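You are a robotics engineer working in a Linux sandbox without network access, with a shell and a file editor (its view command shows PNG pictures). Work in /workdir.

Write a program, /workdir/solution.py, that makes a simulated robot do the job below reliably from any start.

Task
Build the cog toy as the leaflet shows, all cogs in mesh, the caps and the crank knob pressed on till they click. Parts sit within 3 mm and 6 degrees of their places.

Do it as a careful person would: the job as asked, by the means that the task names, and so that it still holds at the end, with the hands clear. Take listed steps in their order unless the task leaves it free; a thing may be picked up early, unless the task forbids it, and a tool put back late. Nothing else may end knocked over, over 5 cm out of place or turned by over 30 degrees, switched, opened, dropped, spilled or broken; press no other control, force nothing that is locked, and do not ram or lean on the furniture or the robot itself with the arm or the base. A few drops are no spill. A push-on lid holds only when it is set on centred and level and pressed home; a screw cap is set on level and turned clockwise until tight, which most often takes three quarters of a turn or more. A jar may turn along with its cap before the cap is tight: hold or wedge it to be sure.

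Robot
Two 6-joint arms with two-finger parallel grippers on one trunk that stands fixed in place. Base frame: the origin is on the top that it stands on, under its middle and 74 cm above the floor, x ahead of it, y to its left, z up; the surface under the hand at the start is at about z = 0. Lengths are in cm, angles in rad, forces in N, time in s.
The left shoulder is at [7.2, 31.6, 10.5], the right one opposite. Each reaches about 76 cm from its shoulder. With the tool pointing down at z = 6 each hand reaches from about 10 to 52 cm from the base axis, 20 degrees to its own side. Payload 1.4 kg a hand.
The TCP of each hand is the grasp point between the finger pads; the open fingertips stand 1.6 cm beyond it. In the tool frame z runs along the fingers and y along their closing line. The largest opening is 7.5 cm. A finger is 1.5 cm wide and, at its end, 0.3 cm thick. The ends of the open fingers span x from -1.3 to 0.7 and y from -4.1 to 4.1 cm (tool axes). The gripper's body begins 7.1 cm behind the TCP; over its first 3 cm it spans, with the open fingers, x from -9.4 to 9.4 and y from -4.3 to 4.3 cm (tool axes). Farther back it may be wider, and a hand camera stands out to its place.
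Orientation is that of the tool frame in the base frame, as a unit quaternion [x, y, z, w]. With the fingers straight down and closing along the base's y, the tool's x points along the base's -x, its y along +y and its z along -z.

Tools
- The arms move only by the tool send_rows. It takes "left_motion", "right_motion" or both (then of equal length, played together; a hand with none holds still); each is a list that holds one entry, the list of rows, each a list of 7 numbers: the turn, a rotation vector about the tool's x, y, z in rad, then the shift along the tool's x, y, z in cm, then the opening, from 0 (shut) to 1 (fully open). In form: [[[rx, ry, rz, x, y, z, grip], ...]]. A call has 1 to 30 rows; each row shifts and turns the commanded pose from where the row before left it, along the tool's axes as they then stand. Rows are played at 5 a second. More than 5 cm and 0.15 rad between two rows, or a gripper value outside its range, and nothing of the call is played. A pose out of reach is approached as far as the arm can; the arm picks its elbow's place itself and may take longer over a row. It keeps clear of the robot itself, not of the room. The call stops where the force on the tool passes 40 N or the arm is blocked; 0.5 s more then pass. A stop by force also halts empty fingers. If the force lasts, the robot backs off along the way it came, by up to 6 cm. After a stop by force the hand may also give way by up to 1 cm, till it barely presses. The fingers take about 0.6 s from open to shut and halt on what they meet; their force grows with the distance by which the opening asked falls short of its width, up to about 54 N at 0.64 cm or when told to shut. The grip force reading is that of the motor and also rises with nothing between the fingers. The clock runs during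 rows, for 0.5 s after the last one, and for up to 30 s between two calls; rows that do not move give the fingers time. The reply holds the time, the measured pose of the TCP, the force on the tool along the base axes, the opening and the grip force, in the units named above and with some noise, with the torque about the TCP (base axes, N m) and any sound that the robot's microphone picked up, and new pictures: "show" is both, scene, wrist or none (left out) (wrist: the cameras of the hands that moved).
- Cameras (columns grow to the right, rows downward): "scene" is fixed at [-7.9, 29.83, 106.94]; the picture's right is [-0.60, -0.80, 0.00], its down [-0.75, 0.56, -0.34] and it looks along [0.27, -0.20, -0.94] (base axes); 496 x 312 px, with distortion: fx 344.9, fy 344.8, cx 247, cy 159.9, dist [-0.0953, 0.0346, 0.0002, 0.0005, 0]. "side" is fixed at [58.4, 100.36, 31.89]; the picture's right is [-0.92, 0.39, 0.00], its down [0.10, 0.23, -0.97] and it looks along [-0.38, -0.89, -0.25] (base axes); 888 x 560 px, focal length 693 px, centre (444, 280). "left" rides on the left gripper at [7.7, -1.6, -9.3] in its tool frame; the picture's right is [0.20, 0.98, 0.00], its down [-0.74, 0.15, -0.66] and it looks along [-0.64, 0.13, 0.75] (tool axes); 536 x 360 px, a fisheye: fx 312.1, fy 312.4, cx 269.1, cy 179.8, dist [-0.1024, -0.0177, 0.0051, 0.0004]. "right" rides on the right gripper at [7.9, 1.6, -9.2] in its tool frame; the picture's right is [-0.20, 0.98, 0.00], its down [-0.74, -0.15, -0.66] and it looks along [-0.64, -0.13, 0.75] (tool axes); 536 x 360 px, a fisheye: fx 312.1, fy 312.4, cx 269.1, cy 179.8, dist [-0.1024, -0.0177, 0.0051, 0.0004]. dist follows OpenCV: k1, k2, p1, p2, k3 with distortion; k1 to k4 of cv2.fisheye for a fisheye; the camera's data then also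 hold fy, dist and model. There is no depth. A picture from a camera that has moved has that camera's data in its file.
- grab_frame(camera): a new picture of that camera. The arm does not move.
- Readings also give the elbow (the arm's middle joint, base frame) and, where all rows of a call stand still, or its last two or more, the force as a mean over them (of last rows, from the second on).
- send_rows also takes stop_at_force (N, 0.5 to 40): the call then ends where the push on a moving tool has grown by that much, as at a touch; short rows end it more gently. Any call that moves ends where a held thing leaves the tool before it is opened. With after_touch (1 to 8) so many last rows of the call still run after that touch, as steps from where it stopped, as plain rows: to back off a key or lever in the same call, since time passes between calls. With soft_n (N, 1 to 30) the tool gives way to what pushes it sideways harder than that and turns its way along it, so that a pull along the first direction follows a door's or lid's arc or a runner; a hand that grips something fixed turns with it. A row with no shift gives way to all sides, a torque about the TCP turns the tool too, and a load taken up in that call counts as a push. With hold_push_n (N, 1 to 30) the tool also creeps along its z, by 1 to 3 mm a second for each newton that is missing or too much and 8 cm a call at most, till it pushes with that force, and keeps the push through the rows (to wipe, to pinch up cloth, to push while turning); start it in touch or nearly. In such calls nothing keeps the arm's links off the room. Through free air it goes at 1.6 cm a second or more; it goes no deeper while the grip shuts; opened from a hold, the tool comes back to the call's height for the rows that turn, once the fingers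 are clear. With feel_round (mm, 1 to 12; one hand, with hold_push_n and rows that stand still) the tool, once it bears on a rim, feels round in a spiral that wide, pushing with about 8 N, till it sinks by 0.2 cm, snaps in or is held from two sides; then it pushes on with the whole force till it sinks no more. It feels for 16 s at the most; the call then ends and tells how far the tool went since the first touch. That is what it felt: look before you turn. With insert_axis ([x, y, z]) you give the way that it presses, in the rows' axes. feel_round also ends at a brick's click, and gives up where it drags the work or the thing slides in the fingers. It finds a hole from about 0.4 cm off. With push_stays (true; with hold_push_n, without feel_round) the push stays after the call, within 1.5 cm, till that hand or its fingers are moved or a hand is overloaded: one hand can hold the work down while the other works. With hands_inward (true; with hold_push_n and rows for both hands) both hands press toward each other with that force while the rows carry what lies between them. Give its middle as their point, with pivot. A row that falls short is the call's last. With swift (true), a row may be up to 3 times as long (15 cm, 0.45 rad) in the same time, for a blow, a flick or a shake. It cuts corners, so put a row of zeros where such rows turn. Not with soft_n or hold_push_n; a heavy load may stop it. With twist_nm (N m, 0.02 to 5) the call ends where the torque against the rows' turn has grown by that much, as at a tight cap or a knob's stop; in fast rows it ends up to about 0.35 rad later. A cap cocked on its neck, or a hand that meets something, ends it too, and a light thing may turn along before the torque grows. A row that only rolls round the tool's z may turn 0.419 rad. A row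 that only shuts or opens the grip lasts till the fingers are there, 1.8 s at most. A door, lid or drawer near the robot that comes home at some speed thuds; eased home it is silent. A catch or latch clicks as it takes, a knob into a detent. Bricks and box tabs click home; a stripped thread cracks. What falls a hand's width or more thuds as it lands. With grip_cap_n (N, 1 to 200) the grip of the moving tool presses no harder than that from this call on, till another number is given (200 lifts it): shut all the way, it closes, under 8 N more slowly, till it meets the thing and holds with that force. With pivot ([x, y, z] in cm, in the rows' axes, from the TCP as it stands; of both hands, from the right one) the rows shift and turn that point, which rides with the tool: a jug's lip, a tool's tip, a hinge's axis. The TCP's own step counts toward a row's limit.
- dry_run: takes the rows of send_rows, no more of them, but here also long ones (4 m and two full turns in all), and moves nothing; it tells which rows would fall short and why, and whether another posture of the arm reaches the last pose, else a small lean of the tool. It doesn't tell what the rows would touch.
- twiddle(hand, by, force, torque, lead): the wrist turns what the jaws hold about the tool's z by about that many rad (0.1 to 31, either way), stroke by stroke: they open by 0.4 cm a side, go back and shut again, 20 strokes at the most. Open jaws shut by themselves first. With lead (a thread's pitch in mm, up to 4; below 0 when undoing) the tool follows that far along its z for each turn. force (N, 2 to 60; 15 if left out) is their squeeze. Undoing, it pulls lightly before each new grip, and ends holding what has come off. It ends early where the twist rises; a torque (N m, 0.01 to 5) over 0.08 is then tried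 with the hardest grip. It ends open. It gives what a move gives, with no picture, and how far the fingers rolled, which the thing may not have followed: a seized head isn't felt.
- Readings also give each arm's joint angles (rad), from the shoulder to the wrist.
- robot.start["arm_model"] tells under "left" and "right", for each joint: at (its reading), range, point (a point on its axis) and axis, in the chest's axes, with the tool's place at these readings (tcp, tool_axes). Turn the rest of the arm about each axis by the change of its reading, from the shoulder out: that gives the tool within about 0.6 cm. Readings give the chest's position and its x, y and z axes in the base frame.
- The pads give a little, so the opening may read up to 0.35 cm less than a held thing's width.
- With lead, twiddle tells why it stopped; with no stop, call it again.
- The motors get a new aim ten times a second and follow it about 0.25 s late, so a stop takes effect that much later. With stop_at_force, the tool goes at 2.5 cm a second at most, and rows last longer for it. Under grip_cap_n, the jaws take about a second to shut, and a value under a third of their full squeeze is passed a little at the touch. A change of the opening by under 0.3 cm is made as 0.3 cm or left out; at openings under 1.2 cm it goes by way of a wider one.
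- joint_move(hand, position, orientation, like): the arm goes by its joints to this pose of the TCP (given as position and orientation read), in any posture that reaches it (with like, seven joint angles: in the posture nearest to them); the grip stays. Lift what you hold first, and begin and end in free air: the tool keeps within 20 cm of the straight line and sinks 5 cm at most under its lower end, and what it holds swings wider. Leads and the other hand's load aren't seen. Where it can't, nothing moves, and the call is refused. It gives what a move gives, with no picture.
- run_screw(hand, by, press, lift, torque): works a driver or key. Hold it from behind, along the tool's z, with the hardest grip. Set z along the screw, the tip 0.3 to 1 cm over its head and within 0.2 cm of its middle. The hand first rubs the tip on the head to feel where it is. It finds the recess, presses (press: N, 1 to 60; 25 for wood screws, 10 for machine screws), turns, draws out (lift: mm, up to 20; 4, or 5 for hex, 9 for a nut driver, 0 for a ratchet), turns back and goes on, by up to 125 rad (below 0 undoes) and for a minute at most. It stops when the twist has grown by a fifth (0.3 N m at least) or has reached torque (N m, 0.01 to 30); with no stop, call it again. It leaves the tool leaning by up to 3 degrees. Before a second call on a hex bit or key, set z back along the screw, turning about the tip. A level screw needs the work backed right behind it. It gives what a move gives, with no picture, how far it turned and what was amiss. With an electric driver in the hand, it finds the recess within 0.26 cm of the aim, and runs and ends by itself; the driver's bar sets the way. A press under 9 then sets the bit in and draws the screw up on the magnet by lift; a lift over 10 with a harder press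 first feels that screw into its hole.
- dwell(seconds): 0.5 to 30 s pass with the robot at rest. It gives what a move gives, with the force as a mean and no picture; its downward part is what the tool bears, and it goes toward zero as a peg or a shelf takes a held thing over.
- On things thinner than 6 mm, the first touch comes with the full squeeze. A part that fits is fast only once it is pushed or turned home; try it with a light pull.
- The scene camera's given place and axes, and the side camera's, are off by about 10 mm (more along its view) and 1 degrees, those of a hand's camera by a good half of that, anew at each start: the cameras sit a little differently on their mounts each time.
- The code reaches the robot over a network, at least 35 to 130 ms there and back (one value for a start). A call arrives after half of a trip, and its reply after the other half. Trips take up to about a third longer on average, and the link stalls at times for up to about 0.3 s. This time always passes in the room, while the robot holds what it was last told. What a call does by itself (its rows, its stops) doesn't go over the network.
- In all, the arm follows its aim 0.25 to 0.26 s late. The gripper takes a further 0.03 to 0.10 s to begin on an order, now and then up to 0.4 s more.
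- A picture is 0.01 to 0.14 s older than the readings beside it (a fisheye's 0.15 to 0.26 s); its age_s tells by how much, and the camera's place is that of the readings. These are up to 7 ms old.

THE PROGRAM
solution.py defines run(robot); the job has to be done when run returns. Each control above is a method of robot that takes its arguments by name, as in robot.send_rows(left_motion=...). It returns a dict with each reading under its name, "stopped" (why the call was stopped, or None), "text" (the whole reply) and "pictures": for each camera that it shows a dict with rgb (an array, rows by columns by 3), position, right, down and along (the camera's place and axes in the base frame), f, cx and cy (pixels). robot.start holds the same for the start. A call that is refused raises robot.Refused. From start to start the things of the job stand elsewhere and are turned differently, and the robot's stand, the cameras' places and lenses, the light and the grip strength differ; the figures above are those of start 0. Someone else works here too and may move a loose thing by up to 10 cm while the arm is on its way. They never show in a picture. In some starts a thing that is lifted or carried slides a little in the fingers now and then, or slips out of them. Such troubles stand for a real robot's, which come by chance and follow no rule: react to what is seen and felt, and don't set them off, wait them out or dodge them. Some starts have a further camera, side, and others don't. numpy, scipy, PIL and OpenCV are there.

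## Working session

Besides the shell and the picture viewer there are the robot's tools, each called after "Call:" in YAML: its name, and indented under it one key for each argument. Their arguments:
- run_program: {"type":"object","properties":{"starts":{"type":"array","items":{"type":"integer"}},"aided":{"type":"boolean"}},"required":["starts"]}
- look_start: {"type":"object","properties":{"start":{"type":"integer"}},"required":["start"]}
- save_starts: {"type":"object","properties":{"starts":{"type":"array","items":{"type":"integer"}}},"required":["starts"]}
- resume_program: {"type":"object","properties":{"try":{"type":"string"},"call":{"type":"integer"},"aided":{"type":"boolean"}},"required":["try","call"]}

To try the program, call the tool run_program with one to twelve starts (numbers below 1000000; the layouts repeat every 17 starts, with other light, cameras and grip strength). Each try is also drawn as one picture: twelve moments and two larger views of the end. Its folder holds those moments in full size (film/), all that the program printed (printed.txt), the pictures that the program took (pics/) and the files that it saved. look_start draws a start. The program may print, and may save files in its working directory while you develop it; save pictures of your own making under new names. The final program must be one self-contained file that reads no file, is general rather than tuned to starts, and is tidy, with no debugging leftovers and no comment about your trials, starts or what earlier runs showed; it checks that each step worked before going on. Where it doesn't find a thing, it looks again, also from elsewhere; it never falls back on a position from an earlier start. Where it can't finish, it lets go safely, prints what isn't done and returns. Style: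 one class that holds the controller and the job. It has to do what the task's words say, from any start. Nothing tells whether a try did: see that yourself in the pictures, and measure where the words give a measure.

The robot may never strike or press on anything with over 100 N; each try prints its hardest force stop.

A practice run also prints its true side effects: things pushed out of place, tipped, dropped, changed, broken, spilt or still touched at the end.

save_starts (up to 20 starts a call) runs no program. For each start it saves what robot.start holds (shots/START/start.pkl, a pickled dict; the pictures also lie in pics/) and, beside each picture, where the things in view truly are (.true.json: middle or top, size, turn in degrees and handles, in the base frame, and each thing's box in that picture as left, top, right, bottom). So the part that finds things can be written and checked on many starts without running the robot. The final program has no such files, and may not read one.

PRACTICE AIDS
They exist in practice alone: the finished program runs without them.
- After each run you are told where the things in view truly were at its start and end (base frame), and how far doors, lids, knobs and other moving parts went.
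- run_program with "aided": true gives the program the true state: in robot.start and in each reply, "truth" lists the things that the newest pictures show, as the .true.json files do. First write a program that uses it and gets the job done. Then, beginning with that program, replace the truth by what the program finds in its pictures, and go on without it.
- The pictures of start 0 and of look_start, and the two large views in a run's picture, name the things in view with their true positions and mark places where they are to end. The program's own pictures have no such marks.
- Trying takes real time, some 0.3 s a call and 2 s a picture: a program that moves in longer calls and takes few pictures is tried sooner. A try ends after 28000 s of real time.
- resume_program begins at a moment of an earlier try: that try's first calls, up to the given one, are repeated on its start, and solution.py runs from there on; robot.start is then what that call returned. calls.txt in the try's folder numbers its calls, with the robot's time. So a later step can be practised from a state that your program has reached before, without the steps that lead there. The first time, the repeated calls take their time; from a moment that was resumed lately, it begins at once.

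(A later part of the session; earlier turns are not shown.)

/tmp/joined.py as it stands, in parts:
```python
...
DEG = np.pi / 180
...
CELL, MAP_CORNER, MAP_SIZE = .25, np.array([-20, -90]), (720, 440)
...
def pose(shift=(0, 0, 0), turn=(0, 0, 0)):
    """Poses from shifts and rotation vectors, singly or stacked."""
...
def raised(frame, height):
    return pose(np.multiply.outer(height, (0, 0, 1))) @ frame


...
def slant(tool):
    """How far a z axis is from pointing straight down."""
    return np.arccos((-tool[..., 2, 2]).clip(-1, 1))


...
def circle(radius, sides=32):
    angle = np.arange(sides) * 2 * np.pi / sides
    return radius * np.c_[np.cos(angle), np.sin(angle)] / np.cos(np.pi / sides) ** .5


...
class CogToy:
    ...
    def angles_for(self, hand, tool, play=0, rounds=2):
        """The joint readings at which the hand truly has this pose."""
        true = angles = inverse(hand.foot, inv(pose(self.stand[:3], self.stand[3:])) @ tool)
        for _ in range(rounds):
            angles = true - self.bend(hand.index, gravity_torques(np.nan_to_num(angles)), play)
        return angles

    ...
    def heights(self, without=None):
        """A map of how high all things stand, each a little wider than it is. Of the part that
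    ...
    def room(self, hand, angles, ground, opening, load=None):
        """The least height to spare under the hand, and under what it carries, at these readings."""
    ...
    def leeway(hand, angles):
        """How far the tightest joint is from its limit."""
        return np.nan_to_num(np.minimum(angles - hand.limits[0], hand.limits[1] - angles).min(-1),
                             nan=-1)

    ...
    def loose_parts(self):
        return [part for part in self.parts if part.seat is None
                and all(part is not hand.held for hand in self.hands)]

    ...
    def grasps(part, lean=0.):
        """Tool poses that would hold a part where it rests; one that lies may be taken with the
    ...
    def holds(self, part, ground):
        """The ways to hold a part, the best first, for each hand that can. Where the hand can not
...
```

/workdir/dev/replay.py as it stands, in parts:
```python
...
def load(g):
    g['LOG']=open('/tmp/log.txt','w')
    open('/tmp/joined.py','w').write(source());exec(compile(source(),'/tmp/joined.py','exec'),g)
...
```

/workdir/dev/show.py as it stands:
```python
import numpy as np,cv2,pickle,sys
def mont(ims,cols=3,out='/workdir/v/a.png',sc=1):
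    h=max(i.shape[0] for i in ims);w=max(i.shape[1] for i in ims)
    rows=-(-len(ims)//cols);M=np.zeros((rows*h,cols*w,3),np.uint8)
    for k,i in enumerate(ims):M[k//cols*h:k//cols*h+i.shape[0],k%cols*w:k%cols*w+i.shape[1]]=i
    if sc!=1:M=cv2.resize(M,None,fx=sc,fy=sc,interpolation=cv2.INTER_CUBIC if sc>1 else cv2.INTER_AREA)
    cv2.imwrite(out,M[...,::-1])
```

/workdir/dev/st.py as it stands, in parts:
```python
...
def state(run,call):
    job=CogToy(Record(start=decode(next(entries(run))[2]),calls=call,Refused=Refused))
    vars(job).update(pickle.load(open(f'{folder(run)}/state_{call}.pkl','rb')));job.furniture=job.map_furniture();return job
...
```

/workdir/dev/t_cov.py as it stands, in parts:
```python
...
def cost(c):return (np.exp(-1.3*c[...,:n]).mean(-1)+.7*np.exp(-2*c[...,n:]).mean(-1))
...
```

```bash
cd /workdir/src; cat c_2job.py; cat z_dev.py m_main.py
```

```text
    # ------------------------------------------------------------ planning

    @staticmethod
    def grasps(part, lean=0.):
        """Tool poses that would hold a part where it rests; one that lies may be taken with the
        hand leaning aside."""
        spec, frame, count, shifts = KINDS[part.kind], part.pose, 24, [0]
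        tips = spec.tips
        if posture(frame) == 'lying':
            axis = frame[:3, 2]
            across = unit(np.cross(UP, axis))
            frame = pose(middle_of(part.kind, frame))
            frame[:3, :3] = np.c_[axis, across, np.cross(axis, across)]
            count, tips = 2, .12 - spec.radius + (spec.radius + .2) * abs(np.sin(lean))
            shifts = np.unique(np.array([-1, 0, 1]) * max(0, spec.height / 2 - .85))
        elif posture(frame) == 'inverted':
            frame, tips = frame @ flipped(part.kind), .15
        elif part.kind == 'yellow cog':
            count = PINION.teeth
        yaw, tilt, shift = (each.ravel() for each in np.meshgrid(
            np.arange(count) * 2 * np.pi / count, TILTS, shifts))
        turn = about('z', yaw) @ about('x', lean) @ about('y', np.pi - tilt)
        height = tips - apply(turn, FINGER[0] * (1, 0, 1) - PAD)[..., 2].min(-1)
        return frame @ pose(np.c_[shift, 0 * shift, height]) @ turn @ pose(-PAD)

    def effort(self, hand, tools, rise, ground, opening, load=None):
        """How awkward it is to move between these poses and so far above them; infinite where
        it can't be done. A hand that already holds a part makes do with smaller margins."""
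        least, tight = (1 * DEG, -.4) if hand.held else (3 * DEG, -.1)
        cost = np.full(len(tools), np.inf)
        which = np.flatnonzero(self.leeway(hand, self.angles_for(hand, tools, rounds=0)) > -4 * DEG)
        if len(which):
            low, high = (self.angles_for(hand, raised(tools[which], z), rounds=1) for z in sorted((0, rise)))
            leeway = np.minimum(self.leeway(hand, low), self.leeway(hand, high))
            which, low, high, leeway = (each[leeway > least] for each in (which, low, high, leeway))
        if len(which):
            ends = np.array([low, high])
            room = self.room(hand, ends, ground, opening, load).min(0) + np.abs(tools[which, 2, 1])
            wide, body = self.room(hand, low, ground, opening + 1.5, load), body_room(hand.foot, ends).min(0)
            cost[which] = np.where((room > tight) & (body > -1.7),
                                   2 * np.exp(-leeway / (4 * DEG)) + .1 * low[:, 5] ** 2 + low[:, 4] ** 2
                                   + .5 * (wide < -.1) + 2 * (room < -.1) + (2.2 - body).clip(0), np.inf)
            for failed in hand.tried:
                cost[which] += 4 * np.exp(-norm(gap(tools[which], failed) * (.3, .3, .3, 4, 4, 4), axis=1) ** 2)
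        return cost

    @staticmethod
    def lift_for(part, ground):
        """How far a part has to go straight up to be free."""
        return max(HOVER, height_at(ground, part.pose[:3, 3]) + 1 - part.pose[2, 3])

    def holds(self, part, ground):
        """The ways to hold a part, the best first, for each hand that can. Where the hand can not
        get right over it, it may stand aside, and a finger draws the part in as they shut."""
        for hand in self.hands:
            if hand.held is part:
                return [Record(hand=hand, tools=inv(part.in_hand)[None], cost=np.zeros(1), aside=[0])]
        spare = (FULL_OPENING - KINDS[part.kind].width - .9) / 2
        variants = [(0, 0), (0, spare), (0, -spare)]
        if posture(part.pose) == 'lying':
            variants += [(lean * DEG, 0) for lean in (-15, 15, -30, 30)]
        tools = np.array([self.grasps(part, lean) for lean, _ in variants])
        levelled, options = raised(tools, max(0, -lowest_of(part.kind, part.pose))), []
        for hand in self.hands:
            cost = (slant(tools) / (30 * DEG)) ** 2 + [
                self.effort(hand, poses @ pose((0, aside, 0)), self.lift_for(part, ground), ground,
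                            opening_for(part.kind, aside)) + 3 * abs(lean) + 6 * bool(aside)
                for poses, (lean, aside) in zip(levelled, variants)]
            which = np.argsort(cost.min(0))[:np.isfinite(cost).any(0).sum()]
            chosen = cost.argmin(0)[which]
            if len(which):
                options.append(Record(hand=hand, tools=inv(part.pose) @ tools[chosen, which],
                                      cost=cost[chosen, which], aside=np.array(variants)[chosen, 1]))
        return options

    def plans(self, part, goals, rise, ground, on_board):
        """For each group of goals, the least awkward way for one hand to bring a part there."""
        best = [Record(cost=np.inf) for _ in goals]
        count = 6000 // goals[..., 0, 0].size + 8 if posture(part.pose) == 'upright' else None
        for holds in self.holds(part, ground):
            tools = (goals[:, :, None] @ holds.tools[:count]).reshape(-1, 4, 4)
            cost = self.effort(holds.hand, tools, rise, ground, KINDS[part.kind].width + 1)
            cost += (slant(tools) / ((16 if on_board else 60) * DEG)) ** 2
            cost = cost.reshape(*goals.shape[:2], -1) + holds.cost[:count]
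            cost += 12 * np.abs(wrap(slant(goals), np.pi / 2))[..., None]
            for group, table in enumerate(cost):
                goal, hold = np.unravel_index(table.argmin(), table.shape)
                if table.min() < best[group].cost:
                    best[group] = Record(cost=table.min(), hand=holds.hand, hold=holds.tools[hold],
                                         aside=holds.aside[hold], goal=goals[group, goal],
                                         on_board=on_board)
        return best

    def seats(self, step):
        """The poses on the board at which a step's part may end, a cog's in mesh with its mate."""
        spot, teeth = AXLES[step.axle] * (1, 1, 0), KINDS[step.kind].teeth
        fitted = {part.kind: part.seat for part in self.fitted_parts()}
        yaws = np.arange(24) * np.pi / 12
        if step.kind == 'knob':
            spot = apply(fitted['red cog'], np.array([[PIN.offset, 0, 0]]))[0] * (1, 1, 0)
        if step.kind in MATES:
            mate, count = MATES[step.kind]
            line = np.arctan2(*(spot - fitted[mate][:3, 3])[1::-1])
            turned = count * (line - heading(fitted[mate])) - np.pi
            yaws = line + np.pi + (turned + 2 * np.pi * np.arange(teeth)) / teeth
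        return pose(spot + step.height * UP, np.outer(yaws, UP))

    @staticmethod
    def span(step):
        """The height of the peg's top over the part's seat, and the height where it is let go."""
        top = PIN.height if step.kind == 'knob' else AXLES[step.axle, 2] - step.height
        return top, max(0., top - KINDS[step.kind].height - .8) if 'spacer' in step.kind else 0.

    def plan_fitting(self, part, step, ground):
        top, end = self.span(step)
        goals = raised(self.board.pose @ self.seats(step), end)
        return self.plans(part, goals[None], top + 1.6 - end, ground, True)[0]

    def free_spots(self, part, ground):
        """Bare spots on the table, spread out, the roomy ones and those between the arms first."""
        room = cv2.distanceTransform(np.uint8(ground < .3), cv2.DIST_L2, 5) * CELL
        spots = np.dstack([*np.mgrid[9:48:1.5, -48:49:1.5], np.zeros((26, 65))]).reshape(-1, 3)
        spare = height_at(room, spots) - max(KINDS[part.kind].radius, KINDS[part.kind].height / 2)
        reach = np.array([norm(spots - hand.foot, axis=1) for hand in self.hands])
        score = np.minimum(spare, 8) - .4 * (reach.max(0) - 38).clip(0, 12)
        score[(spare < 1.5) | (reach.min(0) < 16) | (reach.min(0) > 46)] = -np.inf
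        chosen = []
        while len(chosen) < 20 and np.isfinite(score.max()):
            chosen.append(spots[score.argmax()])
            score[norm(spots - chosen[-1], axis=1) < 8] = -np.inf
        return np.array(chosen).reshape(-1, 3)

    @staticmethod
    def rests(part, spots, how):
        """Poses over each spot from which a part would come to rest in this posture."""
        spec, now = KINDS[part.kind], posture(part.pose)
        tipping = np.arctan2(spec.radius, spec.height / 2)
        leans = {'upright': 0, 'lying': np.pi / 2, 'inverted': np.pi}[how] + np.zeros(1)
        if how != now or part.odd:
            leans = leans + np.array([0, .33, .44]) * (tipping if how == 'upright' else np.pi / 2 - tipping)
        yaw, lean = (each.ravel() for each in np.meshgrid(np.arange(12) * np.pi / 6, leans))
        return resting(part.kind, spots[:, None], yaw, lean)

    def route(self, part, step):
        """The next move for a part: onto the board, or to a spot from which it gets on better."""
        ground, now = self.heights(without=part), posture(part.pose)
        ready = now == 'upright' and not part.balked
        best = self.plan_fitting(part, step, ground) if ready else Record(cost=np.inf)
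        spots = self.free_spots(part, ground)
        if best.cost < RELAY + 1 or not len(spots):
            return best
        stages = ['upright', 'lying', 'inverted']
        stage = stages.index(now)
        for how in stages[max(stage - 1, 0):stage + 1]:
            goals = self.rests(part, spots, how)
            if how == now != 'upright':
                goals = goals[:6, :12:3].reshape(-1, 1, 4, 4)
            for plan in sorted(self.plans(part, goals, HOVER, ground, False), key=lambda plan: plan.cost):
                plan.cost += RELAY + 40 * stages.index(how)
                if plan.cost >= best.cost:
                    break
                spot = middle_of(part.kind, plan.goal) * (1, 1, 0)
                there = Record(**{**vars(part), 'odd': False, 'pose': resting(
                    part.kind, spot, heading(plan.goal), stages.index(how) * np.pi / 2)})
                if how == 'upright':
                    onward = self.plan_fitting(there, step, ground)
                else:
                    onward = self.plans(there, self.rests(there, spot[None], stages[stages.index(how) - 1]),
                                        HOVER, ground, False)[0]
                plan.cost += min(onward.cost, 20 + norm(spot - self.board.pose[:3, 3]) / 4)
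                best = plan if plan.cost < best.cost else best
        return best

    def choose(self, step):
        """The part for a step and its next move."""
        parts = [part for part in self.loose_parts() if part.kind == step.kind]
        doubts = [3 / (1 + part.looks) ** 2 - 3 * (part.in_hand is not None) for part in parts]
        direct = [self.plan_fitting(part, step, self.heights(without=part)).cost
                  if posture(part.pose) == 'upright' else np.inf for part in parts]
        far = [norm(part.pose[:3, 3] - self.board.pose[:3, 3]) / 20 for part in parts]
        for index in np.argsort(np.minimum(direct, 6 + np.array(far)) + doubts):
            plan = self.route(parts[index], step)
            if np.isfinite(plan.cost):
                return parts[index], plan
        self.forget(parts[index])
        raise RuntimeError(f'no hand can take the {step.kind}')

    # ------------------------------------------------------------ handling

    def measure_loose(self, view, part):
        """Measures a part from close by; tells whether it is about where it was thought to be."""
        before = part.pose
        found = self.fit_part(view, part.kind, before, part.odd, .4)
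        self.log('  hover', found and (round(found.support, 2), found.count, gap(found.pose, before), np.sqrt(np.diag(found.spread))[:3]), part.votes[:2])  #dbg
        if not found or found.support < .6:
            self.forget(part)
            self.register(view, part.kind)
            return False
        if norm(gap(found.pose, before)[:2]) > .8:
            part.mark = None
        self.take_sighting(view, part, found)
        seen = inv(view.camera) @ part.pose
        self.calibrate(1, [view])
        part.pose = view.camera @ seen
        return norm(gap(part.pose, before) * (1, 1, 1, 6, 6, 6)) < 1.5

    def pick(self, part, plan):
        hand, spec = plan.hand, KINDS[part.kind]
        lift = self.lift_for(part, self.heights(without=part))
        self.park(self.hands[1 - hand.index])
        hold, opening = plan.hold @ pose((0, plan.aside, 0)), opening_for(part.kind, plan.aside)
        hand.grip = opening / FULL_OPENING
        self.travel(hand, raised(part.pose @ hold, lift), below=lift, still=3, show='wrist')
        if not self.measure_loose(self.look(hand), part):
            return
        self.close_in(hand, part.pose @ hold, (.9, .1), .2)
        self.set_grip(hand, 0)
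        self.log('  gripped', hand.opening)  #dbg
        if not -.5 < hand.opening - spec.width < .35:
            self.set_grip(hand, opening)
            self.forget(part)
            raise RuntimeError(f'the fingers missed the {part.kind}')
        part.in_hand = inv(self.tool(hand)) @ part.pose
        part.in_hand[1, 3] -= middle_of(part.kind, part.in_hand)[1]
        hand.held, part.gripped, part.mark = part, part.in_hand, None
        self.glide(hand, raised(self.tool(hand), lift))

    def measure_held(self, view, part):
        """Measures how a part sits in the fingers. That it has slid or turned there is believed
        only if this fits clearly better."""
        spec, tool = KINDS[part.kind], self.tool(view.hand)
        axes, centre = np.kron(np.eye(2), tool[:3, :3]), pose(spec.height / 2 * UP)
        steady = np.array([.15, .07, .1, .012, .015 + .05 * part.odd, .05 * bool(spec.teeth)])
        slid = [moved(part.pose @ centre, axes @ (x, 0, z, 0, turn, 0)) @ inv(centre)
                for x, z in ((0, 0), (.35, 0), (-.35, 0), (0, .35), (0, .7), (0, -.35))
                for turn in (0, .25, -.25)]
        starts = [(tool @ part.gripped, 0, ()), (part.pose, 0, ()), (part.pose, 0, (6, 3)),
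                  (part.pose, 3, (20, 12, 6, 3))] + [(frame, 1, ()) for frame in slid]
        best, region = Record(score=.45, pose=part.pose), shows(view, spec.colour)
        for frame, slack, coarse in starts:
            spread = steady + np.array([.1, 0, .1, 0, .05, 0]) * slack
            found = fit(view, self.models[part.kind], frame, axes * spread ** 2 @ axes.T, coarse,
                        (4, 2.5, 1.5, 1.2), region)
            if found:
                change = gap(found.pose @ centre, tool @ part.gripped @ centre) * (1, 1, 1, 2, 2, 1)
                found.score = found.support - (.08 + 3 / found.count) * bool(slack) - .06 * norm(change)
                found.slack = slack  #dbg
                best = found if found.score > best.score else best
        self.log('  held', round(best.score, 2), getattr(best, 'slack', None), getattr(best, 'count', 0), gap(best.pose, part.pose) @ axes)  #dbg
        part.pose, part.in_hand = best.pose, inv(tool) @ best.pose
        return best  #dbg

    def let_go(self, hand, rise, **options):
        hand.held = None
        self.set_grip(hand, hand.opening + 1.1)
        try:
            self.glide(hand, raised(self.tool(hand), rise), **options)
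        except RuntimeError:
            self.back_off()

    def put_down(self, part, plan):
        """Sets a held part on the table, if the picture shows the spot still free."""
        hand, spec = plan.hand, KINDS[part.kind]
        self.travel(hand, raised(plan.goal, HOVER) @ plan.hold, below=HOVER, still=3, show='wrist')
        view = self.look(hand)
        self.measure_held(view, part)
        self.register(view)
        ground, goal = self.heights(), plan.goal @ inv(part.in_hand)
        if not np.isfinite(self.effort(hand, goal[None], HOVER, ground, spec.width + 1, part)[0]):
            raise RuntimeError(f'there is no room to put the {part.kind} down')
        self.close_in(hand, goal, (.7,), 1)
        self.sink(hand, self.tool(hand)[2, 3] - goal[2, 3] + .2)
        lean = np.round(slant(-plan.goal) / (np.pi / 2)) * np.pi / 2
        part.pose = resting(part.kind, middle_of(part.kind, part.pose) * (1, 1, 0), heading(part.pose), lean)
        part.odd = part.balked = False
        self.let_go(hand, HOVER)

    def line_up(self, part, step, hand, height, twist):
        """Looks at the held part and the board together, and brings it right over its peg."""
        view = self.look(hand)
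        self.measure_held(view, part)
        board = self.locate_board(view)
        if board is None:
            self.find_board(list(self.views_of(self.board.pose[:3, 3], 3)))
            raise RuntimeError('the board was not where it had been')
        seats = board @ self.seats(step)
        seat = seats[(seats[:, :3, 0] @ part.pose[:3, 0]).argmax()]
        if step.kind in MATES:
            seat = seat @ about('z', twist * 2 * np.pi / KINDS[step.kind].teeth)
        else:
            seat = seat @ about('z', wrap(heading(part.pose) - heading(seat)))
        goal = seat @ inv(part.in_hand)
        end = self.span(step)[1]
        if not np.isfinite(self.effort(hand, raised(goal, end)[None], height - end, self.heights(),
                                       KINDS[step.kind].width + 1)[0]):
            raise RuntimeError(f'the {step.kind} can not be put on as it is held')
        self.close_in(hand, goal, (height + .6, height + .3), .09)
        return seat

    def press_home(self, part, hand, seat, top):
        """Presses a cap or the knob on till it clicks; tells whether it did."""
        def on_peg():
            return part.pose[2, 3] < seat[2, 3] + top - .35
        clicks = self.clicks
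        self.sink(hand, part.pose[2, 3] - seat[2, 3] + .1)
        if not on_peg():
            self.feel(hand)
            self.log('  felt', gap(part.pose, seat)[:3])  #dbg
        return self.clicks > clicks or on_peg() and self.press(hand)

    def slide_on(self, part, step, hand, seat, top):
        """Slides a spacer or a cog down its axle; tells whether it got there."""
        def above():
            return part.pose[2, 3] - seat[2, 3]
        if self.sink(hand, above() - top + 1.1) > .65:
            self.feel(hand)
            self.log('  felt', gap(part.pose, seat)[:3])  #dbg
            if above() > top - .6:
                return False
        if step.kind in MATES and above() > .7 and self.sink(hand, above() - .3) > .55:
            return False
        end = self.span(step)[1]
        if above() > end:
            self.sink(hand, above() - end + .1)
        return above() < end + .55

    def put_on(self, part, step, plan):
        """Puts a held part on its peg; a click or a picture tells that it sits at its place."""
        hand, top = plan.hand, self.span(step)[0]
        hover = raised(plan.goal, top + 1 - self.span(step)[1]) @ plan.hold
        self.travel(hand, raised(hover, .6), below=top + 1.6 - self.span(step)[1], still=1)
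        for twist in (0, 0, .25, -.25, .5):
            self.glide(hand, hover, still=2, show='wrist')
            seat = self.line_up(part, step, hand, top, twist)
            hover = raised(seat, top + 1) @ inv(part.in_hand)
            if (self.press_home(part, hand, seat, top) if step.kind in PRESSED
                    else self.slide_on(part, step, hand, seat, top)):
                break
            self.glide(hand, raised(self.tool(hand), hover[2, 3] + .6 - self.tool(hand)[2, 3]))
        else:
            part.balked = True
            raise RuntimeError(f'the {step.kind} does not go on')
        part.seat = self.seats(step)[0]
        part.seat = part.seat @ about('z', heading(part.pose) - heading(self.board.pose @ part.seat))
        rise = hover[2, 3] + .6 - self.tool(hand)[2, 3]
        if step.kind in PRESSED:
            self.let_go(hand, rise)
            return
        self.let_go(hand, rise, still=3, show='wrist')
        if not self.sits(self.look(hand), part) and not any(
                self.sits(view, part) for view in self.views_of((self.board.pose @ part.seat)[:3, 3], 3)):
            part.pose, part.seat = self.board.pose @ part.seat, None
            self.forget(part)
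            raise RuntimeError(f'the {step.kind} does not sit at its place')

    def sits(self, view, part):
        board = self.locate_board(view)
        found = board is not None and self.fit_seated(view, part, board, .3)
        self.log('  check', found and (round(found.support, 2), found.count, gap(found.pose, board @ part.seat)))  #dbg
        return bool(found) and found.support > .45 and norm(gap(found.pose, board @ part.seat)[:3]) < .3

    # ------------------------------------------------------------ the job

    def count_loose(self, kind):
        return sum(part.kind == kind for part in self.loose_parts())

    def search(self, step):
        """Looks for a part of a step's kind where one was last seen and, if no other is known,
        over the whole table."""
        def found(view):
            self.register(view, step.kind)
            return self.count_loose(step.kind) > known
        known, spot = self.count_loose(step.kind), self.last_seen.pop(step.kind, None)
        if spot is not None and any(found(view) for view in self.views_of(spot, 3)) or known:
            return
        for hand in sorted(self.hands, key=lambda hand: -self.tool(hand)[1, 3] * hand.side):
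            self.park(self.hands[1 - hand.index])
            if sum(found(self.develop(view)) for view in self.sweep(hand)):
                return
        if not any(found(view) for view in self.views_of(self.board.pose[:3, 3], 4)):
            raise RuntimeError(f'no {step.kind} is in sight')

    def back_off(self):
        """After a trouble, takes a hand that is down among the things straight up."""
        for hand in self.hands:
            ground = self.heights()
            for _ in range(3):
                if self.room(hand, hand.angles, ground, hand.opening, hand.held) > 1:
                    break
                try:
                    self.glide(hand, raised(self.tool(hand), 2))
                except RuntimeError:
                    break

    def advance(self, step):
        """Makes one move toward the end of a step."""
        held = next((hand.held for hand in self.hands if hand.held), None)
        wanted = needed(step.kind, len(self.fitted_parts()))
        if not held and self.count_loose(step.kind) < (wanted if step.kind in self.last_seen else 1):
            self.log('== search', step.kind)  #dbg
            self.search(step)
            return
        part, plan = (held, self.route(held, step)) if held else self.choose(step)
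        self.log('==', step.kind, step.axle, 'held' if held else 'free', part and (part.pose[:3, 3], posture(part.pose), round(plan.cost, 1)), *((plan.hand.name, 'board' if plan.on_board else plan.goal[:3, 3], plan.aside, 'tilts', round(float(slant(part.pose @ plan.hold) / DEG)), round(float(slant(plan.goal @ plan.hold) / DEG))) if plan and np.isfinite(plan.cost) else ()))  #dbg
        if not np.isfinite(plan.cost):
            raise RuntimeError(f'there is nowhere to put the {step.kind}')
        plan.hand.tried.append((plan.goal if held else part.pose) @ plan.hold @ pose((0, plan.aside, 0)))
        if not held:
            self.pick(part, plan)
        elif plan.on_board:
            self.put_on(part, step, plan)
        else:
            self.put_down(part, plan)
        plan.hand.tried.pop()

    def build(self):
        """Works through the leaflet's steps."""
        while len(self.fitted_parts()) < len(STEPS):
            done, began, troubles = len(self.fitted_parts()), self.reply['time'], []
            for hand in self.hands:
                hand.tried = []
            for _ in range(40):
                self.robot.checkpoint(self)  #dbg
                try:
                    self.advance(STEPS[done])
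                except (RuntimeError, self.robot.Refused) as trouble:
                    self.log('TROUBLE', trouble)  #dbg
                    troubles.append(str(trouble))
                    self.back_off()
                if len(self.fitted_parts()) > done or self.reply['time'] > began + PATIENCE:
                    break
            if len(self.fitted_parts()) == done:
                raise RuntimeError(troubles[-1] if troubles else 'no move helped')

    def finish(self):
        """Sets down what a hand still holds and takes both hands out of the way."""
        for hand in self.hands:
            try:
                if hand.held:
                    part, ground = hand.held, self.heights()
                    goals = self.rests(part, self.free_spots(part, ground), posture(part.pose))
                    plan = self.plans(part, goals.reshape(1, -1, 4, 4), HOVER, ground, False)[0]
                    if np.isfinite(plan.cost):
                        self.put_down(part, plan)
                self.park(hand)
            except (RuntimeError, self.robot.Refused) as trouble:
                print(f'trouble with the {hand.name} hand at the end: {trouble}')

    def run(self):
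        try:
            if not self.board:  #dbg
                self.get_bearings()  #dbg
            self.build()
        except (RuntimeError, self.robot.Refused) as trouble:
            missing = [f'{step.kind} at axle {step.axle + 1}' for step in STEPS[len(self.fitted_parts()):]]
            print(f'Stopped because {trouble}. Not put on: {", ".join(missing)}.')
        else:
            print('The cog toy is built.')
        self.finish()


import pickle as _pickle, time as _time, traceback as _tb
np.set_printoptions(precision=2, suppress=True, linewidth=200)


class Recorder:
    def __init__(self, robot):
        self._robot, self.Refused, self.start = robot, robot.Refused, robot.start
        self._file = open('replies.pkl', 'wb')
        self.calls = 0
        self._dump('start', {}, robot.start)

    def _dump(self, name, args, reply):
        if isinstance(reply, dict):
            reply = dict(reply)
            reply['pictures'] = {k: {**p, 'rgb': cv2.imencode('.png', p['rgb'], [cv2.IMWRITE_PNG_COMPRESSION, 1])[1]}
                                 for k, p in (reply.get('pictures') or {}).items()}
        _pickle.dump((name, args, reply), self._file)
        self._file.flush()

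    def checkpoint(self, job):
        with open(f'state_{self.calls}.pkl', 'wb') as f:
            _pickle.dump({k: v for k, v in vars(job).items() if k not in ('robot', 'models', 'furniture', 'reply')}, f)

    def __getattr__(self, name):
        def call(**args):
            self.calls += 1
            try:
                reply = getattr(self._robot, name)(**args)
            except self.Refused as error:
                self._dump(name, args, str(error))
                raise
            self._dump(name, args, reply)
            return reply
        return call


LOG = open('log.txt', 'w')


def restore(job, path):
    vars(job).update(_pickle.load(open(path, 'rb')))
    job.furniture = job.map_furniture()


def run(robot):
    CogToy(Recorder(robot)).run()
    LOG.flush()
    print('; '.join(line.strip().replace('TROUBLE ', '')[:60] for line in open('log.txt') if 'TROUBLE' in line)[:500])
```

```bash
cd /workdir/src; sed -n 303,322p a_base.py; cat ../dev/ed.py ../dev/st.py ../dev/lg.sh ../dev/dl.sh ../dev/t_v.py; ls /workdir /workdir/dev
```

```text
    chamfer = .11 * ('spacer' in kind)
    mouths = [mouth(BORE, chamfer), mouth(BORE, spec.height - chamfer)]
    if kind == 'cap':
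        return [solid(circle(spec.radius), 0, spec.height, rounding=.34), mouths[0]]
    if kind == 'knob':
        return [solid(circle(spec.radius), 0, spec.height, rounding=.3, levels=8),
                mouth(PIN.radius, 0)]
    if not spec.teeth:
        return [solid(circle(spec.radius), 0, spec.height, hole=BORE)] + mouths
    upper = [solid(circle(HUB_RADIUS), DISC, spec.height, levels=2)]
    if kind == 'yellow cog':
        upper = [solid(toothed(PINION.teeth), PINION.foot, spec.height, levels=1)]
    if kind == 'red cog':
        upper += [solid(circle(PIN.radius, 12), DISC, DISC + PIN.height, (PIN.offset, 0), chamfer=.1)]
    return [solid(toothed(spec.teeth), 0, DISC, levels=1)] + upper + mouths


def board_model():
    return [solid(board_outline(), 0, BOARD.height, levels=1)] + [
        solid(circle(AXLE_RADIUS, 16), BOARD.height, top, (x, y), chamfer=.15, levels=7)
import re,os
os.chdir('/workdir/src')
A,B,L,J='a_base.py','b_ctrl.py','c_1look.py','c_2job.py'
def sub(f,a,b,n=1):
    s=open(f).read();assert s.count(a)>=1,(f,a);assert n==0 or s.count(a)==n,(f,a,s.count(a));open(f,'w').write(s.replace(a,b))
def method(f,name,new):
    "replaces a def (with its decorator) by new text"
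    s=open(f).read()
    m=re.search(r'^( *)(@staticmethod\n *)?def '+name+r'\(',s,re.M);assert m,name
    ind=len(m.group(1));rest=s[m.end():]
    e=re.search(r'\n\n+(?= {0,%d}\S)'%ind,rest)
    end=m.end()+e.start()+1 if e else len(s)
    open(f,'w').write(s[:m.start()]+new.lstrip('\n')+s[end:] if new.strip() else s[:m.start()]+s[end:].lstrip('\n'))
from replay import *
from show import *
import itertools,time
load(globals())
def state(run,call):
    job=CogToy(Record(start=decode(next(entries(run))[2]),calls=call,Refused=Refused))
    vars(job).update(pickle.load(open(f'{folder(run)}/state_{call}.pkl','rb')));job.furniture=job.map_furniture();return job
def view_at(job,run,call,last={}):
    for i,(n,a,r) in enumerate(itertools.islice(entries(run),call+1)):
        if isinstance(r,dict) and 'left_position' in r and i>job.robot.calls:
            job.take_readings(decode(r) if i==call else r)
    job.robot.calls=call
    hand=[h for h in job.hands if h.name in job.reply['pictures']][0];return job.look(hand)
#!/bin/bash
# lg.sh run from to [exclude]
awk -v a=$2 -v b=$3 '$1>=a && $1<=b' /workdir/runs/$1/log.txt | grep -v "${4:-turned}" | sed 's/np.float..//g; s/array//g; s/the commanded pose is now the measured one//; s/  */ /g; s/((/(/g' | cut -c1-${5:-200}
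#!/bin/bash
./lg.sh $1 $2 $3 'cog turned\|glide' 900 | sed 's/[a-z]* hand would fall short//; s/the arm would meet the robot.s body/BODY/g; s/no clear posture reaches the last pose from here/NOPOST/; s/another posture of the arm reaches the last pose/OTHERPOST/; s/it does with the tool turned by/TURN/; s/ rad about the base axes//; s/short by //' | cut -c1-${4:-170}
from replay import *
from show import *
import itertools
run=sys.argv[1];args=sys.argv[2:];crop=None
if args[0]=='crop': crop=True;args=args[1:]
want=[int(c) for c in args];ims={}
for i,(n,a,r) in enumerate(itertools.islice(entries(run),max(want)+1)):
    if i in want and isinstance(r,dict) and r['pictures']:
        r=decode(r);im=list(r['pictures'].values())[0]['rgb'].copy()
        if crop: im=cv2.resize(im[80:220,190:350],None,fx=2.5,fy=2.5,interpolation=cv2.INTER_CUBIC)
        ims[i]=im;cv2.putText(im,str(i),(5,15),0,.5,(255,255,0))
want=[w for w in want if w in ims]
mont([ims[i] for i in want],3 if len(want)>4 or crop else 2,sc=1 if len(want)>4 or crop else 1.2)
/workdir:
dev
pics
runs
shots
solution.py
src
start0
v

/workdir/dev:
__pycache__
ba.pkl
ba.py
ba2.py
ba3.pkl
ba3.py
base.py
c1.py
cmd.pkl
dl.sh
ed.py
eng.py
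harvest.py
hs.py
hv
k1.py
k2.py
k3.py
kin.py
lg.sh
replay.py
show.py
src_v0
src_v1
src_v2
src_v3
st.py
t1.py
t2.pkl
t2.py
t3.py
t_ball.py
t_cal.py
t_cls.py
t_cmd.py
t_cov.py
t_ext.py
t_h0.py
t_h1.py
t_h2.py
t_h3.py
t_h4.py
t_id.py
t_id2.py
t_k1.py
t_mat.py
t_mv.py
t_near.py
t_p2.py
t_p3.py
t_pin.py
t_plan.py
t_pole.py
t_pole2.py
t_self.py
t_self2.py
t_self3.py
t_self4.py
t_self5.py
t_self6.py
t_sur.py
t_tmp.py
t_v.py
t_x.py
vis0.py
```

```bash
cd /workdir/dev; ls ../runs | tail -30 | tr '\n' ' '; echo; grep -n 'leaflet\|table\|survey' ../runs/015_start6/log.txt | cut -c1-700 | head; ./dl.sh 015_start6 395 450 220 | head -60
```

```text
011_start2 012_start3 012_start4 012_start9 013_start3 014_start0 014_start1 014_start10 014_start11 014_start12 014_start13 014_start14 014_start2 014_start5 014_start6 014_start7 014_start8 015_start1 015_start11 015_start13 015_start14 015_start15 015_start16 015_start2 015_start3 015_start4 015_start6 015_start9 016_start11 017_start11 
23:44 table [[-34.0, 1.0], [51.0, -86.0], [111.0, -28.0], [26.0, 59.0]]
24:44 leaflet 2.0639092922210693 [56.5 -3.5] 48.0
57:44 survey [('cap', 'upright', [37.5, 14.5], 6.9), ('cap', 'upright', [37.9, 4.4], 7.0), ('short spacer', 'upright', [22.1, 6.2], 4.2), ('tall spacer', 'upright', [44.8, -2.1], 6.5), ('short spacer', 'upright', [8.1, 7.2], 1.8), ('cap', 'upright', [28.9, 11.8], 1.0), ('blue cog', 'upright', [15.5, 23.1], 0.9), ('short spacer', 'upright', [41.8, -50.0], 3.6), ('green cog', 'upright', [54.4, -52.1], 1.8), ('purple cog', 'upright', [40.2, -39.8], 2.9), ('short spacer', 'upright', [58.0, -32.4], 2.6), ('cap', 'upright', [52.0, -27.1], 4.7), ('knob', 'lying', [70.1, -35.2], 2.9), ('red cog', 'upright', [65.1, -45.4], 1.6), ('cap', 'upright', [67.1, -26.1], 0.9), ('yellow cog', 'upright',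 [12.3,
395 travel right [ 38.99 -28.32 9.55] way 1 rows 6 1.1 0.67
397 held 0.99 0 19 [-0.06 0.06 0.07 0. 0. -0. ]
397 board 0.75 292 [-0.04 -0.04 0.04 0. 0. -0. ] [0.02 0.01 0.03]
404 REPLY {'heard': 'snap'} opening 1.96
407 == knob 0 free ([ 69.54, -33.27, 0.8 ]), 'lying', (51.2)) right [19. 10.5 0.9] 0.0 tilts 31 32
409 travel right [ 69.15 -33.97 5.52] way 2 rows 16 1.07 0.58
410 hover (0.62), 42, ([ 0.06, 0.06, 0.01, -0. , -0. , -0.11]), ([0.04, 0.03, 0.08])) [ 0.05 -0.05]
413 gripped 0.0
414 TROUBLE the fingers missed the knob
418 == search knob
419 travel left [19.44 43.44 14. ] way 1 rows 2 -62.45 -62.6
421 travel right [ 58.67 -35.18 9.67] way 1 rows 14 -1.25 -1.51
422 new knob [ 75.41 -36.04 0.82] lying 0.8 False
422 TROUBLE no hand can take the knob
425 == search knob
426 travel left [19.44 43.44 14. ] way 1 rows 2 -62.45 -62.6
428 travel right [ 62.05 -36.04 6.43] way 1 rows 3 2.81 1.2
430 travel right [ 62.05 -36.04 6.43] way 1 rows 1 2.81 1.2
432 travel right [ 62.05 -36.04 6.43] way 1 rows 1 2.81 1.2
434 travel right [ 12.84 -48.79 14. ] way 3 rows 28 3.8 1.2
436 travel right [ 23.32 -40. 14. ] way 1 rows 6 9.81 1.2
438 travel right [ 25.7 -33.47 14. ] way 1 rows 4 9.28 1.2
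440 travel right [ 24.79 -23.16 14. ] way 1 rows 5 6.3 1.2
442 travel right [ 26.78 -18. 14. ] way 1 rows 2 4.27 1.2
444 travel right [ 21.43 -11.61 14. ] way 1 rows 4 3.56 1.2
446 travel right [ 21.32 -17.14 14. ] way 1 rows 17 4.39 1.2
448 travel right [ 21.32 -17.14 14. ] way 1 rows 5 4.36 1.2
450 travel right [ 26.78 -18. 14. ] way 1 rows 6 4.39 1.2
```

```bash
cd /workdir/dev; grep -n 'leaflet\|table\|survey' ../runs/015_start14/log.txt | cut -c1-700 | head; ./dl.sh 015_start14 105 135 220 | head -30; python - <<'E'
import json
for s in (6,14):
    import glob
    f=glob.glob(f'/workdir/shots/{s}/pics/*scene*.true.json')[0]
    t=json.load(open(f))
    t=t if isinstance(t,list) else t.get('things',t)
    for o in t: print(s,{k:v for k,v in o.items() if k not in('box',)})
E
```

```text
23:44 table [[-18.0, -77.0], [68.0, -80.0], [71.0, 41.0], [-14.0, 43.0]]
24:44 leaflet 2.3099923133850098 [ 48. -28.] -0.0
41:44 survey [('tall spacer', 'upright', [53.8, -3.0], 4.9), ('short spacer', 'upright', [27.2, 12.4], 5.2), ('short spacer', 'upright', [23.9, 4.8], 5.3), ('cap', 'upright', [12.8, 23.4], 2.0), ('blue cog', 'upright', [19.5, 14.5], 5.6), ('cap', 'upright', [6.0, 14.6], 3.0), ('cap', 'upright', [27.4, -55.7], 4.0), ('green cog', 'upright', [1.2, -56.9], 1.9), ('short spacer', 'upright', [26.6, -51.3], 3.7), ('knob', 'lying', [28.2, -39.1], 4.5), ('red cog', 'upright', [13.3, -44.3], 2.5), ('cap', 'upright', [42.9, -31.9], 8.0), ('purple cog', 'upright', [37.0, -61.0], 2.9), ('short spacer', 'upright', [36.7, -26.8], 6.2), ('cap', 'upright', [36.3, -19.6], 6.0), ('yellow cog', 'upright', [-0.
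106 held 0.83 0 56 [ 0.01 0.12 0.1 -0. 0.02 0. ]
106 board 0.87 375 [-0.05 0.02 0.01 0. 0. 0. ] [0.01 0.01 0.02]
112 board 0.8 451 [-0.04 -0.01 0.02 0. 0. 0. ] [0.01 0.01 0.02]
112 check (0.68), 60, ([-0.06, -0.03, 0.22, 0. , -0. , -0. ]))
112 TROUBLE no hand can take the tall spacer
112 == search tall spacer
113 travel right [43.94 -8.64 16.63] way 1 rows 9 5.67 1.2
114 new tall spacer [53.56 -3.11 1.17] upright 0.92 False
114 TROUBLE no hand can take the tall spacer
114 == search tall spacer
115 travel right [43.74 -8.78 16.63] way 1 rows 1 8.11 1.2
116 new tall spacer [53.52 -3.1 1.2 ] upright 0.93 False
116 TROUBLE no hand can take the tall spacer
116 == search tall spacer
117 travel right [43.7 -8.78 16.63] way 1 rows 1 8.11 1.2
118 new tall spacer [53.59 -3.1 1.19] upright 0.92 False
118 TROUBLE no hand can take the tall spacer
118 == search tall spacer
119 travel right [43.77 -8.77 16.63] way 1 rows 1 8.02 1.2
120 new tall spacer [53.54 -3.22 1.2 ] upright 0.92 False
120 TROUBLE no hand can take the tall spacer
120 == search tall spacer
121 travel right [43.72 -8.89 16.63] way 1 rows 1 8.11 1.2
122 new tall spacer [53.58 -3.11 1.16] upright 0.88 False
122 TROUBLE no hand can take the tall spacer
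122 == search tall spacer
123 travel right [43.76 -8.78 16.63] way 1 rows 1 7.89 1.2
124 new tall spacer [53.55 -3.09 1.18] upright 0.92 False
124 TROUBLE no hand can take the tall spacer
124 == search tall spacer
6 {'name': 'cog board', 'centre': [37.0, -15.9, 3.7], 'size': [29.6, 16.0, 7.5], 'yaw': -45.0, 'tilt': 0, 'foot_top_z': [0.0, 7.5]}
6 {'name': 'red cog', 'centre': [66.0, -43.9, 1.1], 'size': [8.8, 8.8, 2.2], 'yaw': 162.0, 'tilt': 0, 'foot_top_z': [0.0, 2.2]}
6 {'name': 'tall spacer', 'centre': [44.6, -1.2, 1.2], 'size': [2.0, 2.0, 2.4], 'yaw': -92.0, 'tilt': 0, 'foot_top_z': [0.0, 2.4]}
6 {'name': 'yellow cog', 'centre': [12.4, -6.3, 1.4], 'size': [7.8, 7.7, 2.7], 'yaw': 157.0, 'tilt': 0, 'foot_top_z': [0.0, 2.7]}
6 {'name': 'short spacer', 'centre': [7.6, 7.2, 0.5], 'size': [2.0, 2.0, 0.9], 'yaw': 19.0, 'tilt': 0, 'foot_top_z': [0.0, 0.9]}
6 {'name': 'green cog', 'centre': [55.4, -50.9, 1.1], 'size': [5.8, 5.6, 2.2], 'yaw': 169.0, 'tilt': 0, 'foot_top_z': [0.0, 2.2]}
6 {'name': 'short spacer', 'centre': [21.8, 6.6, 0.5], 'size': [2.0, 2.0, 0.9], 'yaw': -47.0, 'tilt': 0, 'foot_top_z': [0.0, 0.9]}
6 {'name': 'blue cog', 'centre': [15.2, 23.6, 1.1], 'size': [6.8, 6.8, 2.2], 'yaw': -148.0, 'tilt': 0, 'foot_top_z': [0.0, 2.2]}
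6 {'name': 'short spacer', 'centre': [42.7, -49.0, 0.5], 'size': [2.0, 2.0, 0.9], 'yaw': 161.0, 'tilt': 0, 'foot_top_z': [0.0, 0.9]}
6 {'name': 'purple cog', 'centre': [40.9, -38.9, 1.1], 'size': [5.8, 5.6, 2.2], 'yaw': 60.0, 'tilt': 0, 'foot_top_z': [0.0, 2.2]}
6 {'name': 'short spacer', 'centre': [58.6, -31.1, 0.5], 'size': [2.0, 2.0, 0.9], 'yaw': -82.0, 'tilt': 0, 'foot_top_z': [0.0, 0.9]}
6 {'name': 'axle cap', 'centre': [37.6, 5.1, 0.8], 'size': [2.1, 2.1, 1.5], 'yaw': -7.0, 'tilt': 0, 'foot_top_z': [0.0, 1.5]}
6 {'name': 'axle cap', 'centre': [37.0, 15.2, 0.8], 'size': [2.1, 2.1, 1.5], 'yaw': -63.0, 'tilt': 0, 'foot_top_z': [0.0, 1.5]}
6 {'name': 'axle cap', 'centre': [28.5, 12.0, 0.8], 'size': [2.1, 2.1, 1.5], 'yaw': -48.0, 'tilt': 0, 'foot_top_z': [0.0, 1.5]}
6 {'name': 'axle cap', 'centre': [67.5, -24.6, 0.8], 'size': [2.1, 2.1, 1.5], 'yaw': -83.0, 'tilt': 0, 'foot_top_z': [0.0, 1.5]}
6 {'name': 'axle cap', 'centre': [52.4, -26.0, 0.8], 'size': [2.1, 2.1, 1.5], 'yaw': 124.0, 'tilt': 0, 'foot_top_z': [0.0, 1.5]}
14 {'name': 'cog board', 'centre': [24.6, -16.0, 3.7], 'size': [29.6, 16.0, 7.5], 'yaw': -86.0, 'tilt': 0, 'foot_top_z': [0.0, 7.5]}
14 {'name': 'red cog', 'centre': [15.1, -43.9, 1.1], 'size': [8.8, 8.8, 2.2], 'yaw': 141.0, 'tilt': 0, 'foot_top_z': [0.0, 2.2]}
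14 {'name': 'tall spacer', 'centre': [54.5, -1.8, 1.2], 'size': [2.0, 2.0, 2.4], 'yaw': -69.0, 'tilt': 0, 'foot_top_z': [0.0, 2.4]}
14 {'name': 'yellow cog', 'centre': [0.6, -14.5, 1.4], 'size': [7.8, 7.7, 2.7], 'yaw': 176.0, 'tilt': 0, 'foot_top_z': [0.0, 2.7]}
14 {'name': 'short spacer', 'centre': [24.5, 5.3, 0.5], 'size': [2.0, 2.0, 0.9], 'yaw': 177.0, 'tilt': 0, 'foot_top_z': [0.0, 0.9]}
14 {'name': 'green cog', 'centre': [3.3, -56.8, 1.1], 'size': [5.8, 5.6, 2.2], 'yaw': 105.0, 'tilt': 0, 'foot_top_z': [0.0, 2.2]}
14 {'name': 'short spacer', 'centre': [27.6, 13.1, 0.5], 'size': [2.0, 2.0, 0.9], 'yaw': 27.0, 'tilt': 0, 'foot_top_z': [0.0, 0.9]}
14 {'name': 'blue cog', 'centre': [19.8, 15.1, 1.1], 'size': [6.8, 6.8, 2.2], 'yaw': 35.0, 'tilt': 0, 'foot_top_z': [0.0, 2.2]}
14 {'name': 'short spacer', 'centre': [38.0, -25.9, 0.5], 'size': [2.0, 2.0, 0.9], 'yaw': 71.0, 'tilt': 0, 'foot_top_z': [0.0, 0.9]}
14 {'name': 'purple cog', 'centre': [39.2, -60.1, 1.1], 'size': [5.8, 5.6, 2.2], 'yaw': -139.0, 'tilt': 0, 'foot_top_z': [0.0, 2.2]}
14 {'name': 'short spacer', 'centre': [28.5, -50.6, 0.5], 'size': [2.0, 2.0, 0.9], 'yaw': -151.0, 'tilt': 0, 'foot_top_z': [0.0, 0.9]}
14 {'name': 'axle cap', 'centre': [13.1, 23.9, 0.8], 'size': [2.1, 2.1, 1.5], 'yaw': 41.0, 'tilt': 0, 'foot_top_z': [0.0, 1.5]}
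14 {'name': 'axle cap', 'centre': [37.4, -18.7, 0.8], 'size': [2.1, 2.1, 1.5], 'yaw': -120.0, 'tilt': 0, 'foot_top_z': [0.0, 1.5]}
14 {'name': 'axle cap', 'centre': [44.3, -30.9, 0.8], 'size': [2.1, 2.1, 1.5], 'yaw': -165.0, 'tilt': 0, 'foot_top_z': [0.0, 1.5]}
14 {'name': 'axle cap', 'centre': [29.4, -55.0, 0.8], 'size': [2.1, 2.1, 1.5], 'yaw': -125.0, 'tilt': 0, 'foot_top_z': [0.0, 1.5]}
14 {'name': 'crank knob', 'centre': [30.1, -38.3, 0.9], 'size': [1.8, 1.8, 4.0], 'yaw': -161.0, 'tilt': 90, 'foot_top_z': [0.0, 1.8]}
```

```bash
cd /workdir/dev; cat > t_map.py <<'E'
from st import *
import sys
def draw(job,extra=()):
    g=job.heights();im=cv2.applyColorMap(np.uint8(np.sqrt(g.clip(0,30)/30)*255),cv2.COLORMAP_JET)[...,::-1].copy()
    for p in extra: cv2.circle(im,tuple(np.int32((np.array(p[:2])-MAP_CORNER)/CELL)),3,(255,255,255),-1)
    return np.ascontiguousarray(im.transpose(1,0,2)[::-1,::-1])
if __name__=='__main__':
    ims=[]
    for run,call in zip(sys.argv[1::2],sys.argv[2::2]):
        job=state(run,int(call));ims.append(draw(job))
    cv2.imwrite('/workdir/v/a.png',np.vstack(ims)[...,::-1])
E
python t_map.py 015_start14 112 015_start6 407; ls ../shots/14/pics ../shots/6/pics; python - <<'E'
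import cv2,numpy as np
a=[cv2.resize(cv2.imread(f'/workdir/shots/{s}/pics/000_scene.png'),None,fx=1.4,fy=1.4) for s in (14,6)]
b=cv2.imread('/workdir/v/a.png')
a=[cv2.resize(x,(700,440)) for x in a]
cv2.imwrite('/workdir/v/a.png',np.hstack([b,np.vstack(a)]))
E
```

```text
../shots/14/pics:
000_left.json
000_left.png
000_left.true.json
000_right.json
000_right.png
000_right.true.json
000_scene.json
000_scene.png
000_scene.true.json
000_side.json
000_side.png
000_side.true.json

../shots/6/pics:
000_left.json
000_left.png
000_left.true.json
000_right.json
000_right.png
000_right.true.json
000_scene.json
000_scene.png
000_scene.true.json
000_side.json
000_side.png
000_side.true.json
```

View /workdir/v/a.png

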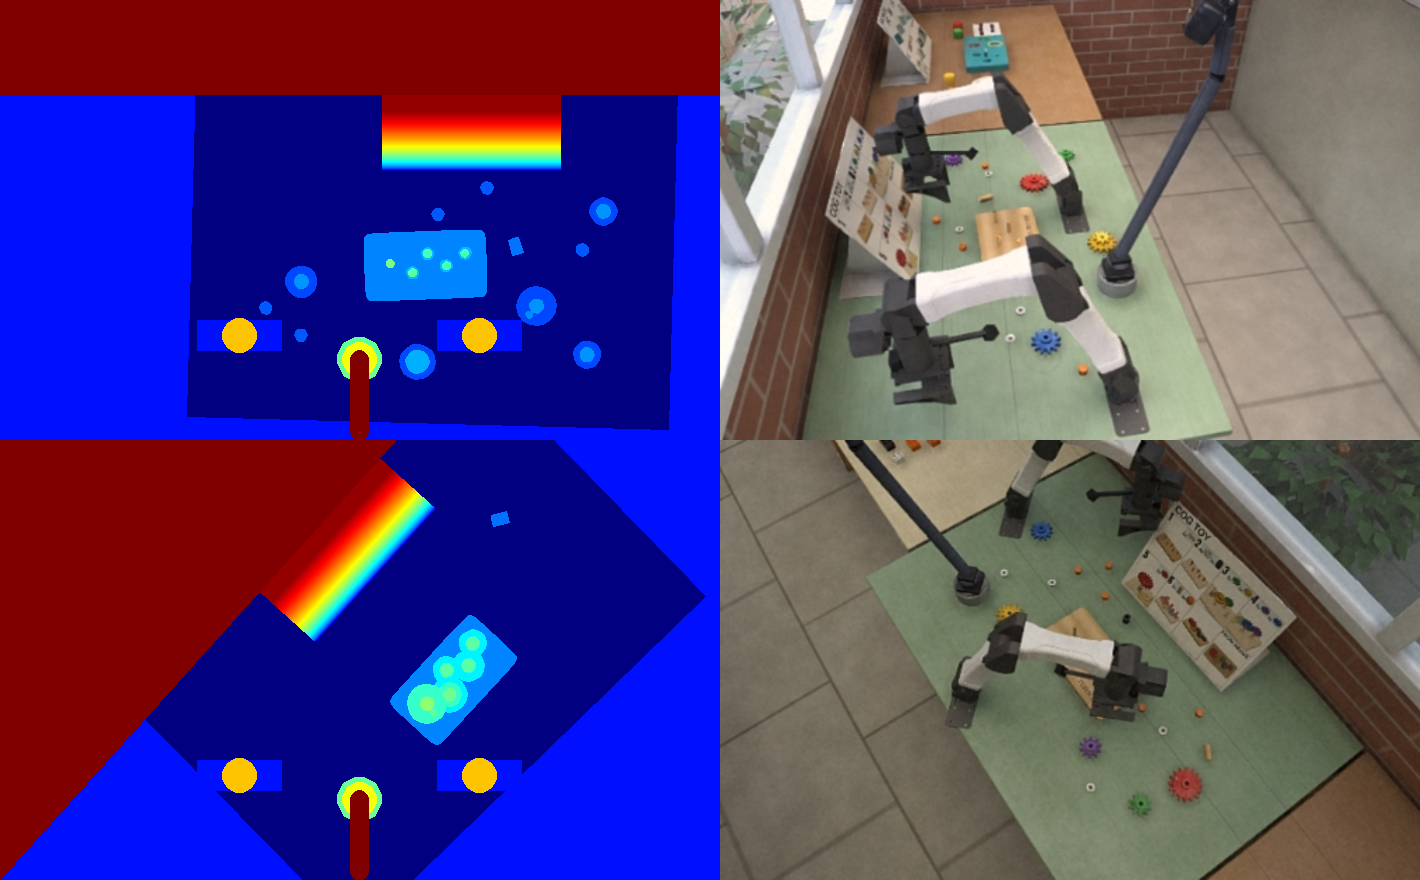

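```bash
cd /workdir/dev; cat > t_tmp.py <<'E'
from st import *
import glob
fs=sorted(int(f.split('_')[-1][:-4]) for f in glob.glob('/workdir/runs/015_start14/state_*.pkl'));print(fs[:20])
job=state('015_start14',114)
for p in job.loose_parts():
    if p.kind=='tall spacer':
        print(p.pose[:3,3],p.odd)
        g=job.heights(without=p)
        for h in job.hands:
            print(h.name,h.foot)
            T=job.grasps(p)
            low=job.angles_for(h,T);high=job.angles_for(h,raised(T,3.5))
            lw=np.minimum(job.leeway(h,low),job.leeway(h,high))
            ok=lw>3*DEG
            r=job.room(h,np.nan_to_num(low),g,3.6)
            print(ok.sum(),np.sort(r[ok])[::-1][:10])
            for i in np.flatnonzero(ok)[np.argsort(-r[ok])[:3]]:
                print(slant(T[i])/DEG,low[i]/DEG,r[i])
        print([(h.hand.name,len(h.cost),h.cost[:3]) for h in job.holds(p,g)])
E
python t_tmp.py; ./dl.sh 015_start14 41 112 200 | grep '==\|TROUBLE'; python t_v.py 015_start14 114 5 7 9
```

```text
[44, 50, 63, 70, 79, 86, 97, 103, 112, 114, 116, 118, 120, 122, 124, 126, 128, 130, 132, 134]
44 == short spacer 1 free ([ 36.68, -26.82, 0. ]), 'upright', (0.0)) right board 0.0 tilts 0 0
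50 == short spacer 1 held ([ 36.34, -26.76, 3.14]), 'upright', (0.0)) right board 0 tilts 0 0
63 == short spacer 2 free ([23.9 , 4.77, 0. ]), 'upright', (0.0)) right board 0.0 tilts 0 0
70 == short spacer 2 held ([23.74, 4.53, 3.16]), 'upright', (0.0)) right board 0 tilts 1 1
79 == short spacer 3 free ([ 26.63, -51.27, 0. ]), 'upright', (0.0)) right board 0.0 tilts 0 0
86 == short spacer 3 held ([ 26.48, -51.03, 3.33]), 'upright', (0.0)) right board 0 tilts 1 0
97 == short spacer 4 free ([27.16, 12.44, 0. ]), 'upright', (0.4)) right board 0.0 tilts 0 0
103 == short spacer 4 held ([27.22, 12.51, 3.3 ]), 'upright', (0.0)) right board 0 tilts 0 0
112 TROUBLE no hand can take the tall spacer
112 == search tall spacer
```

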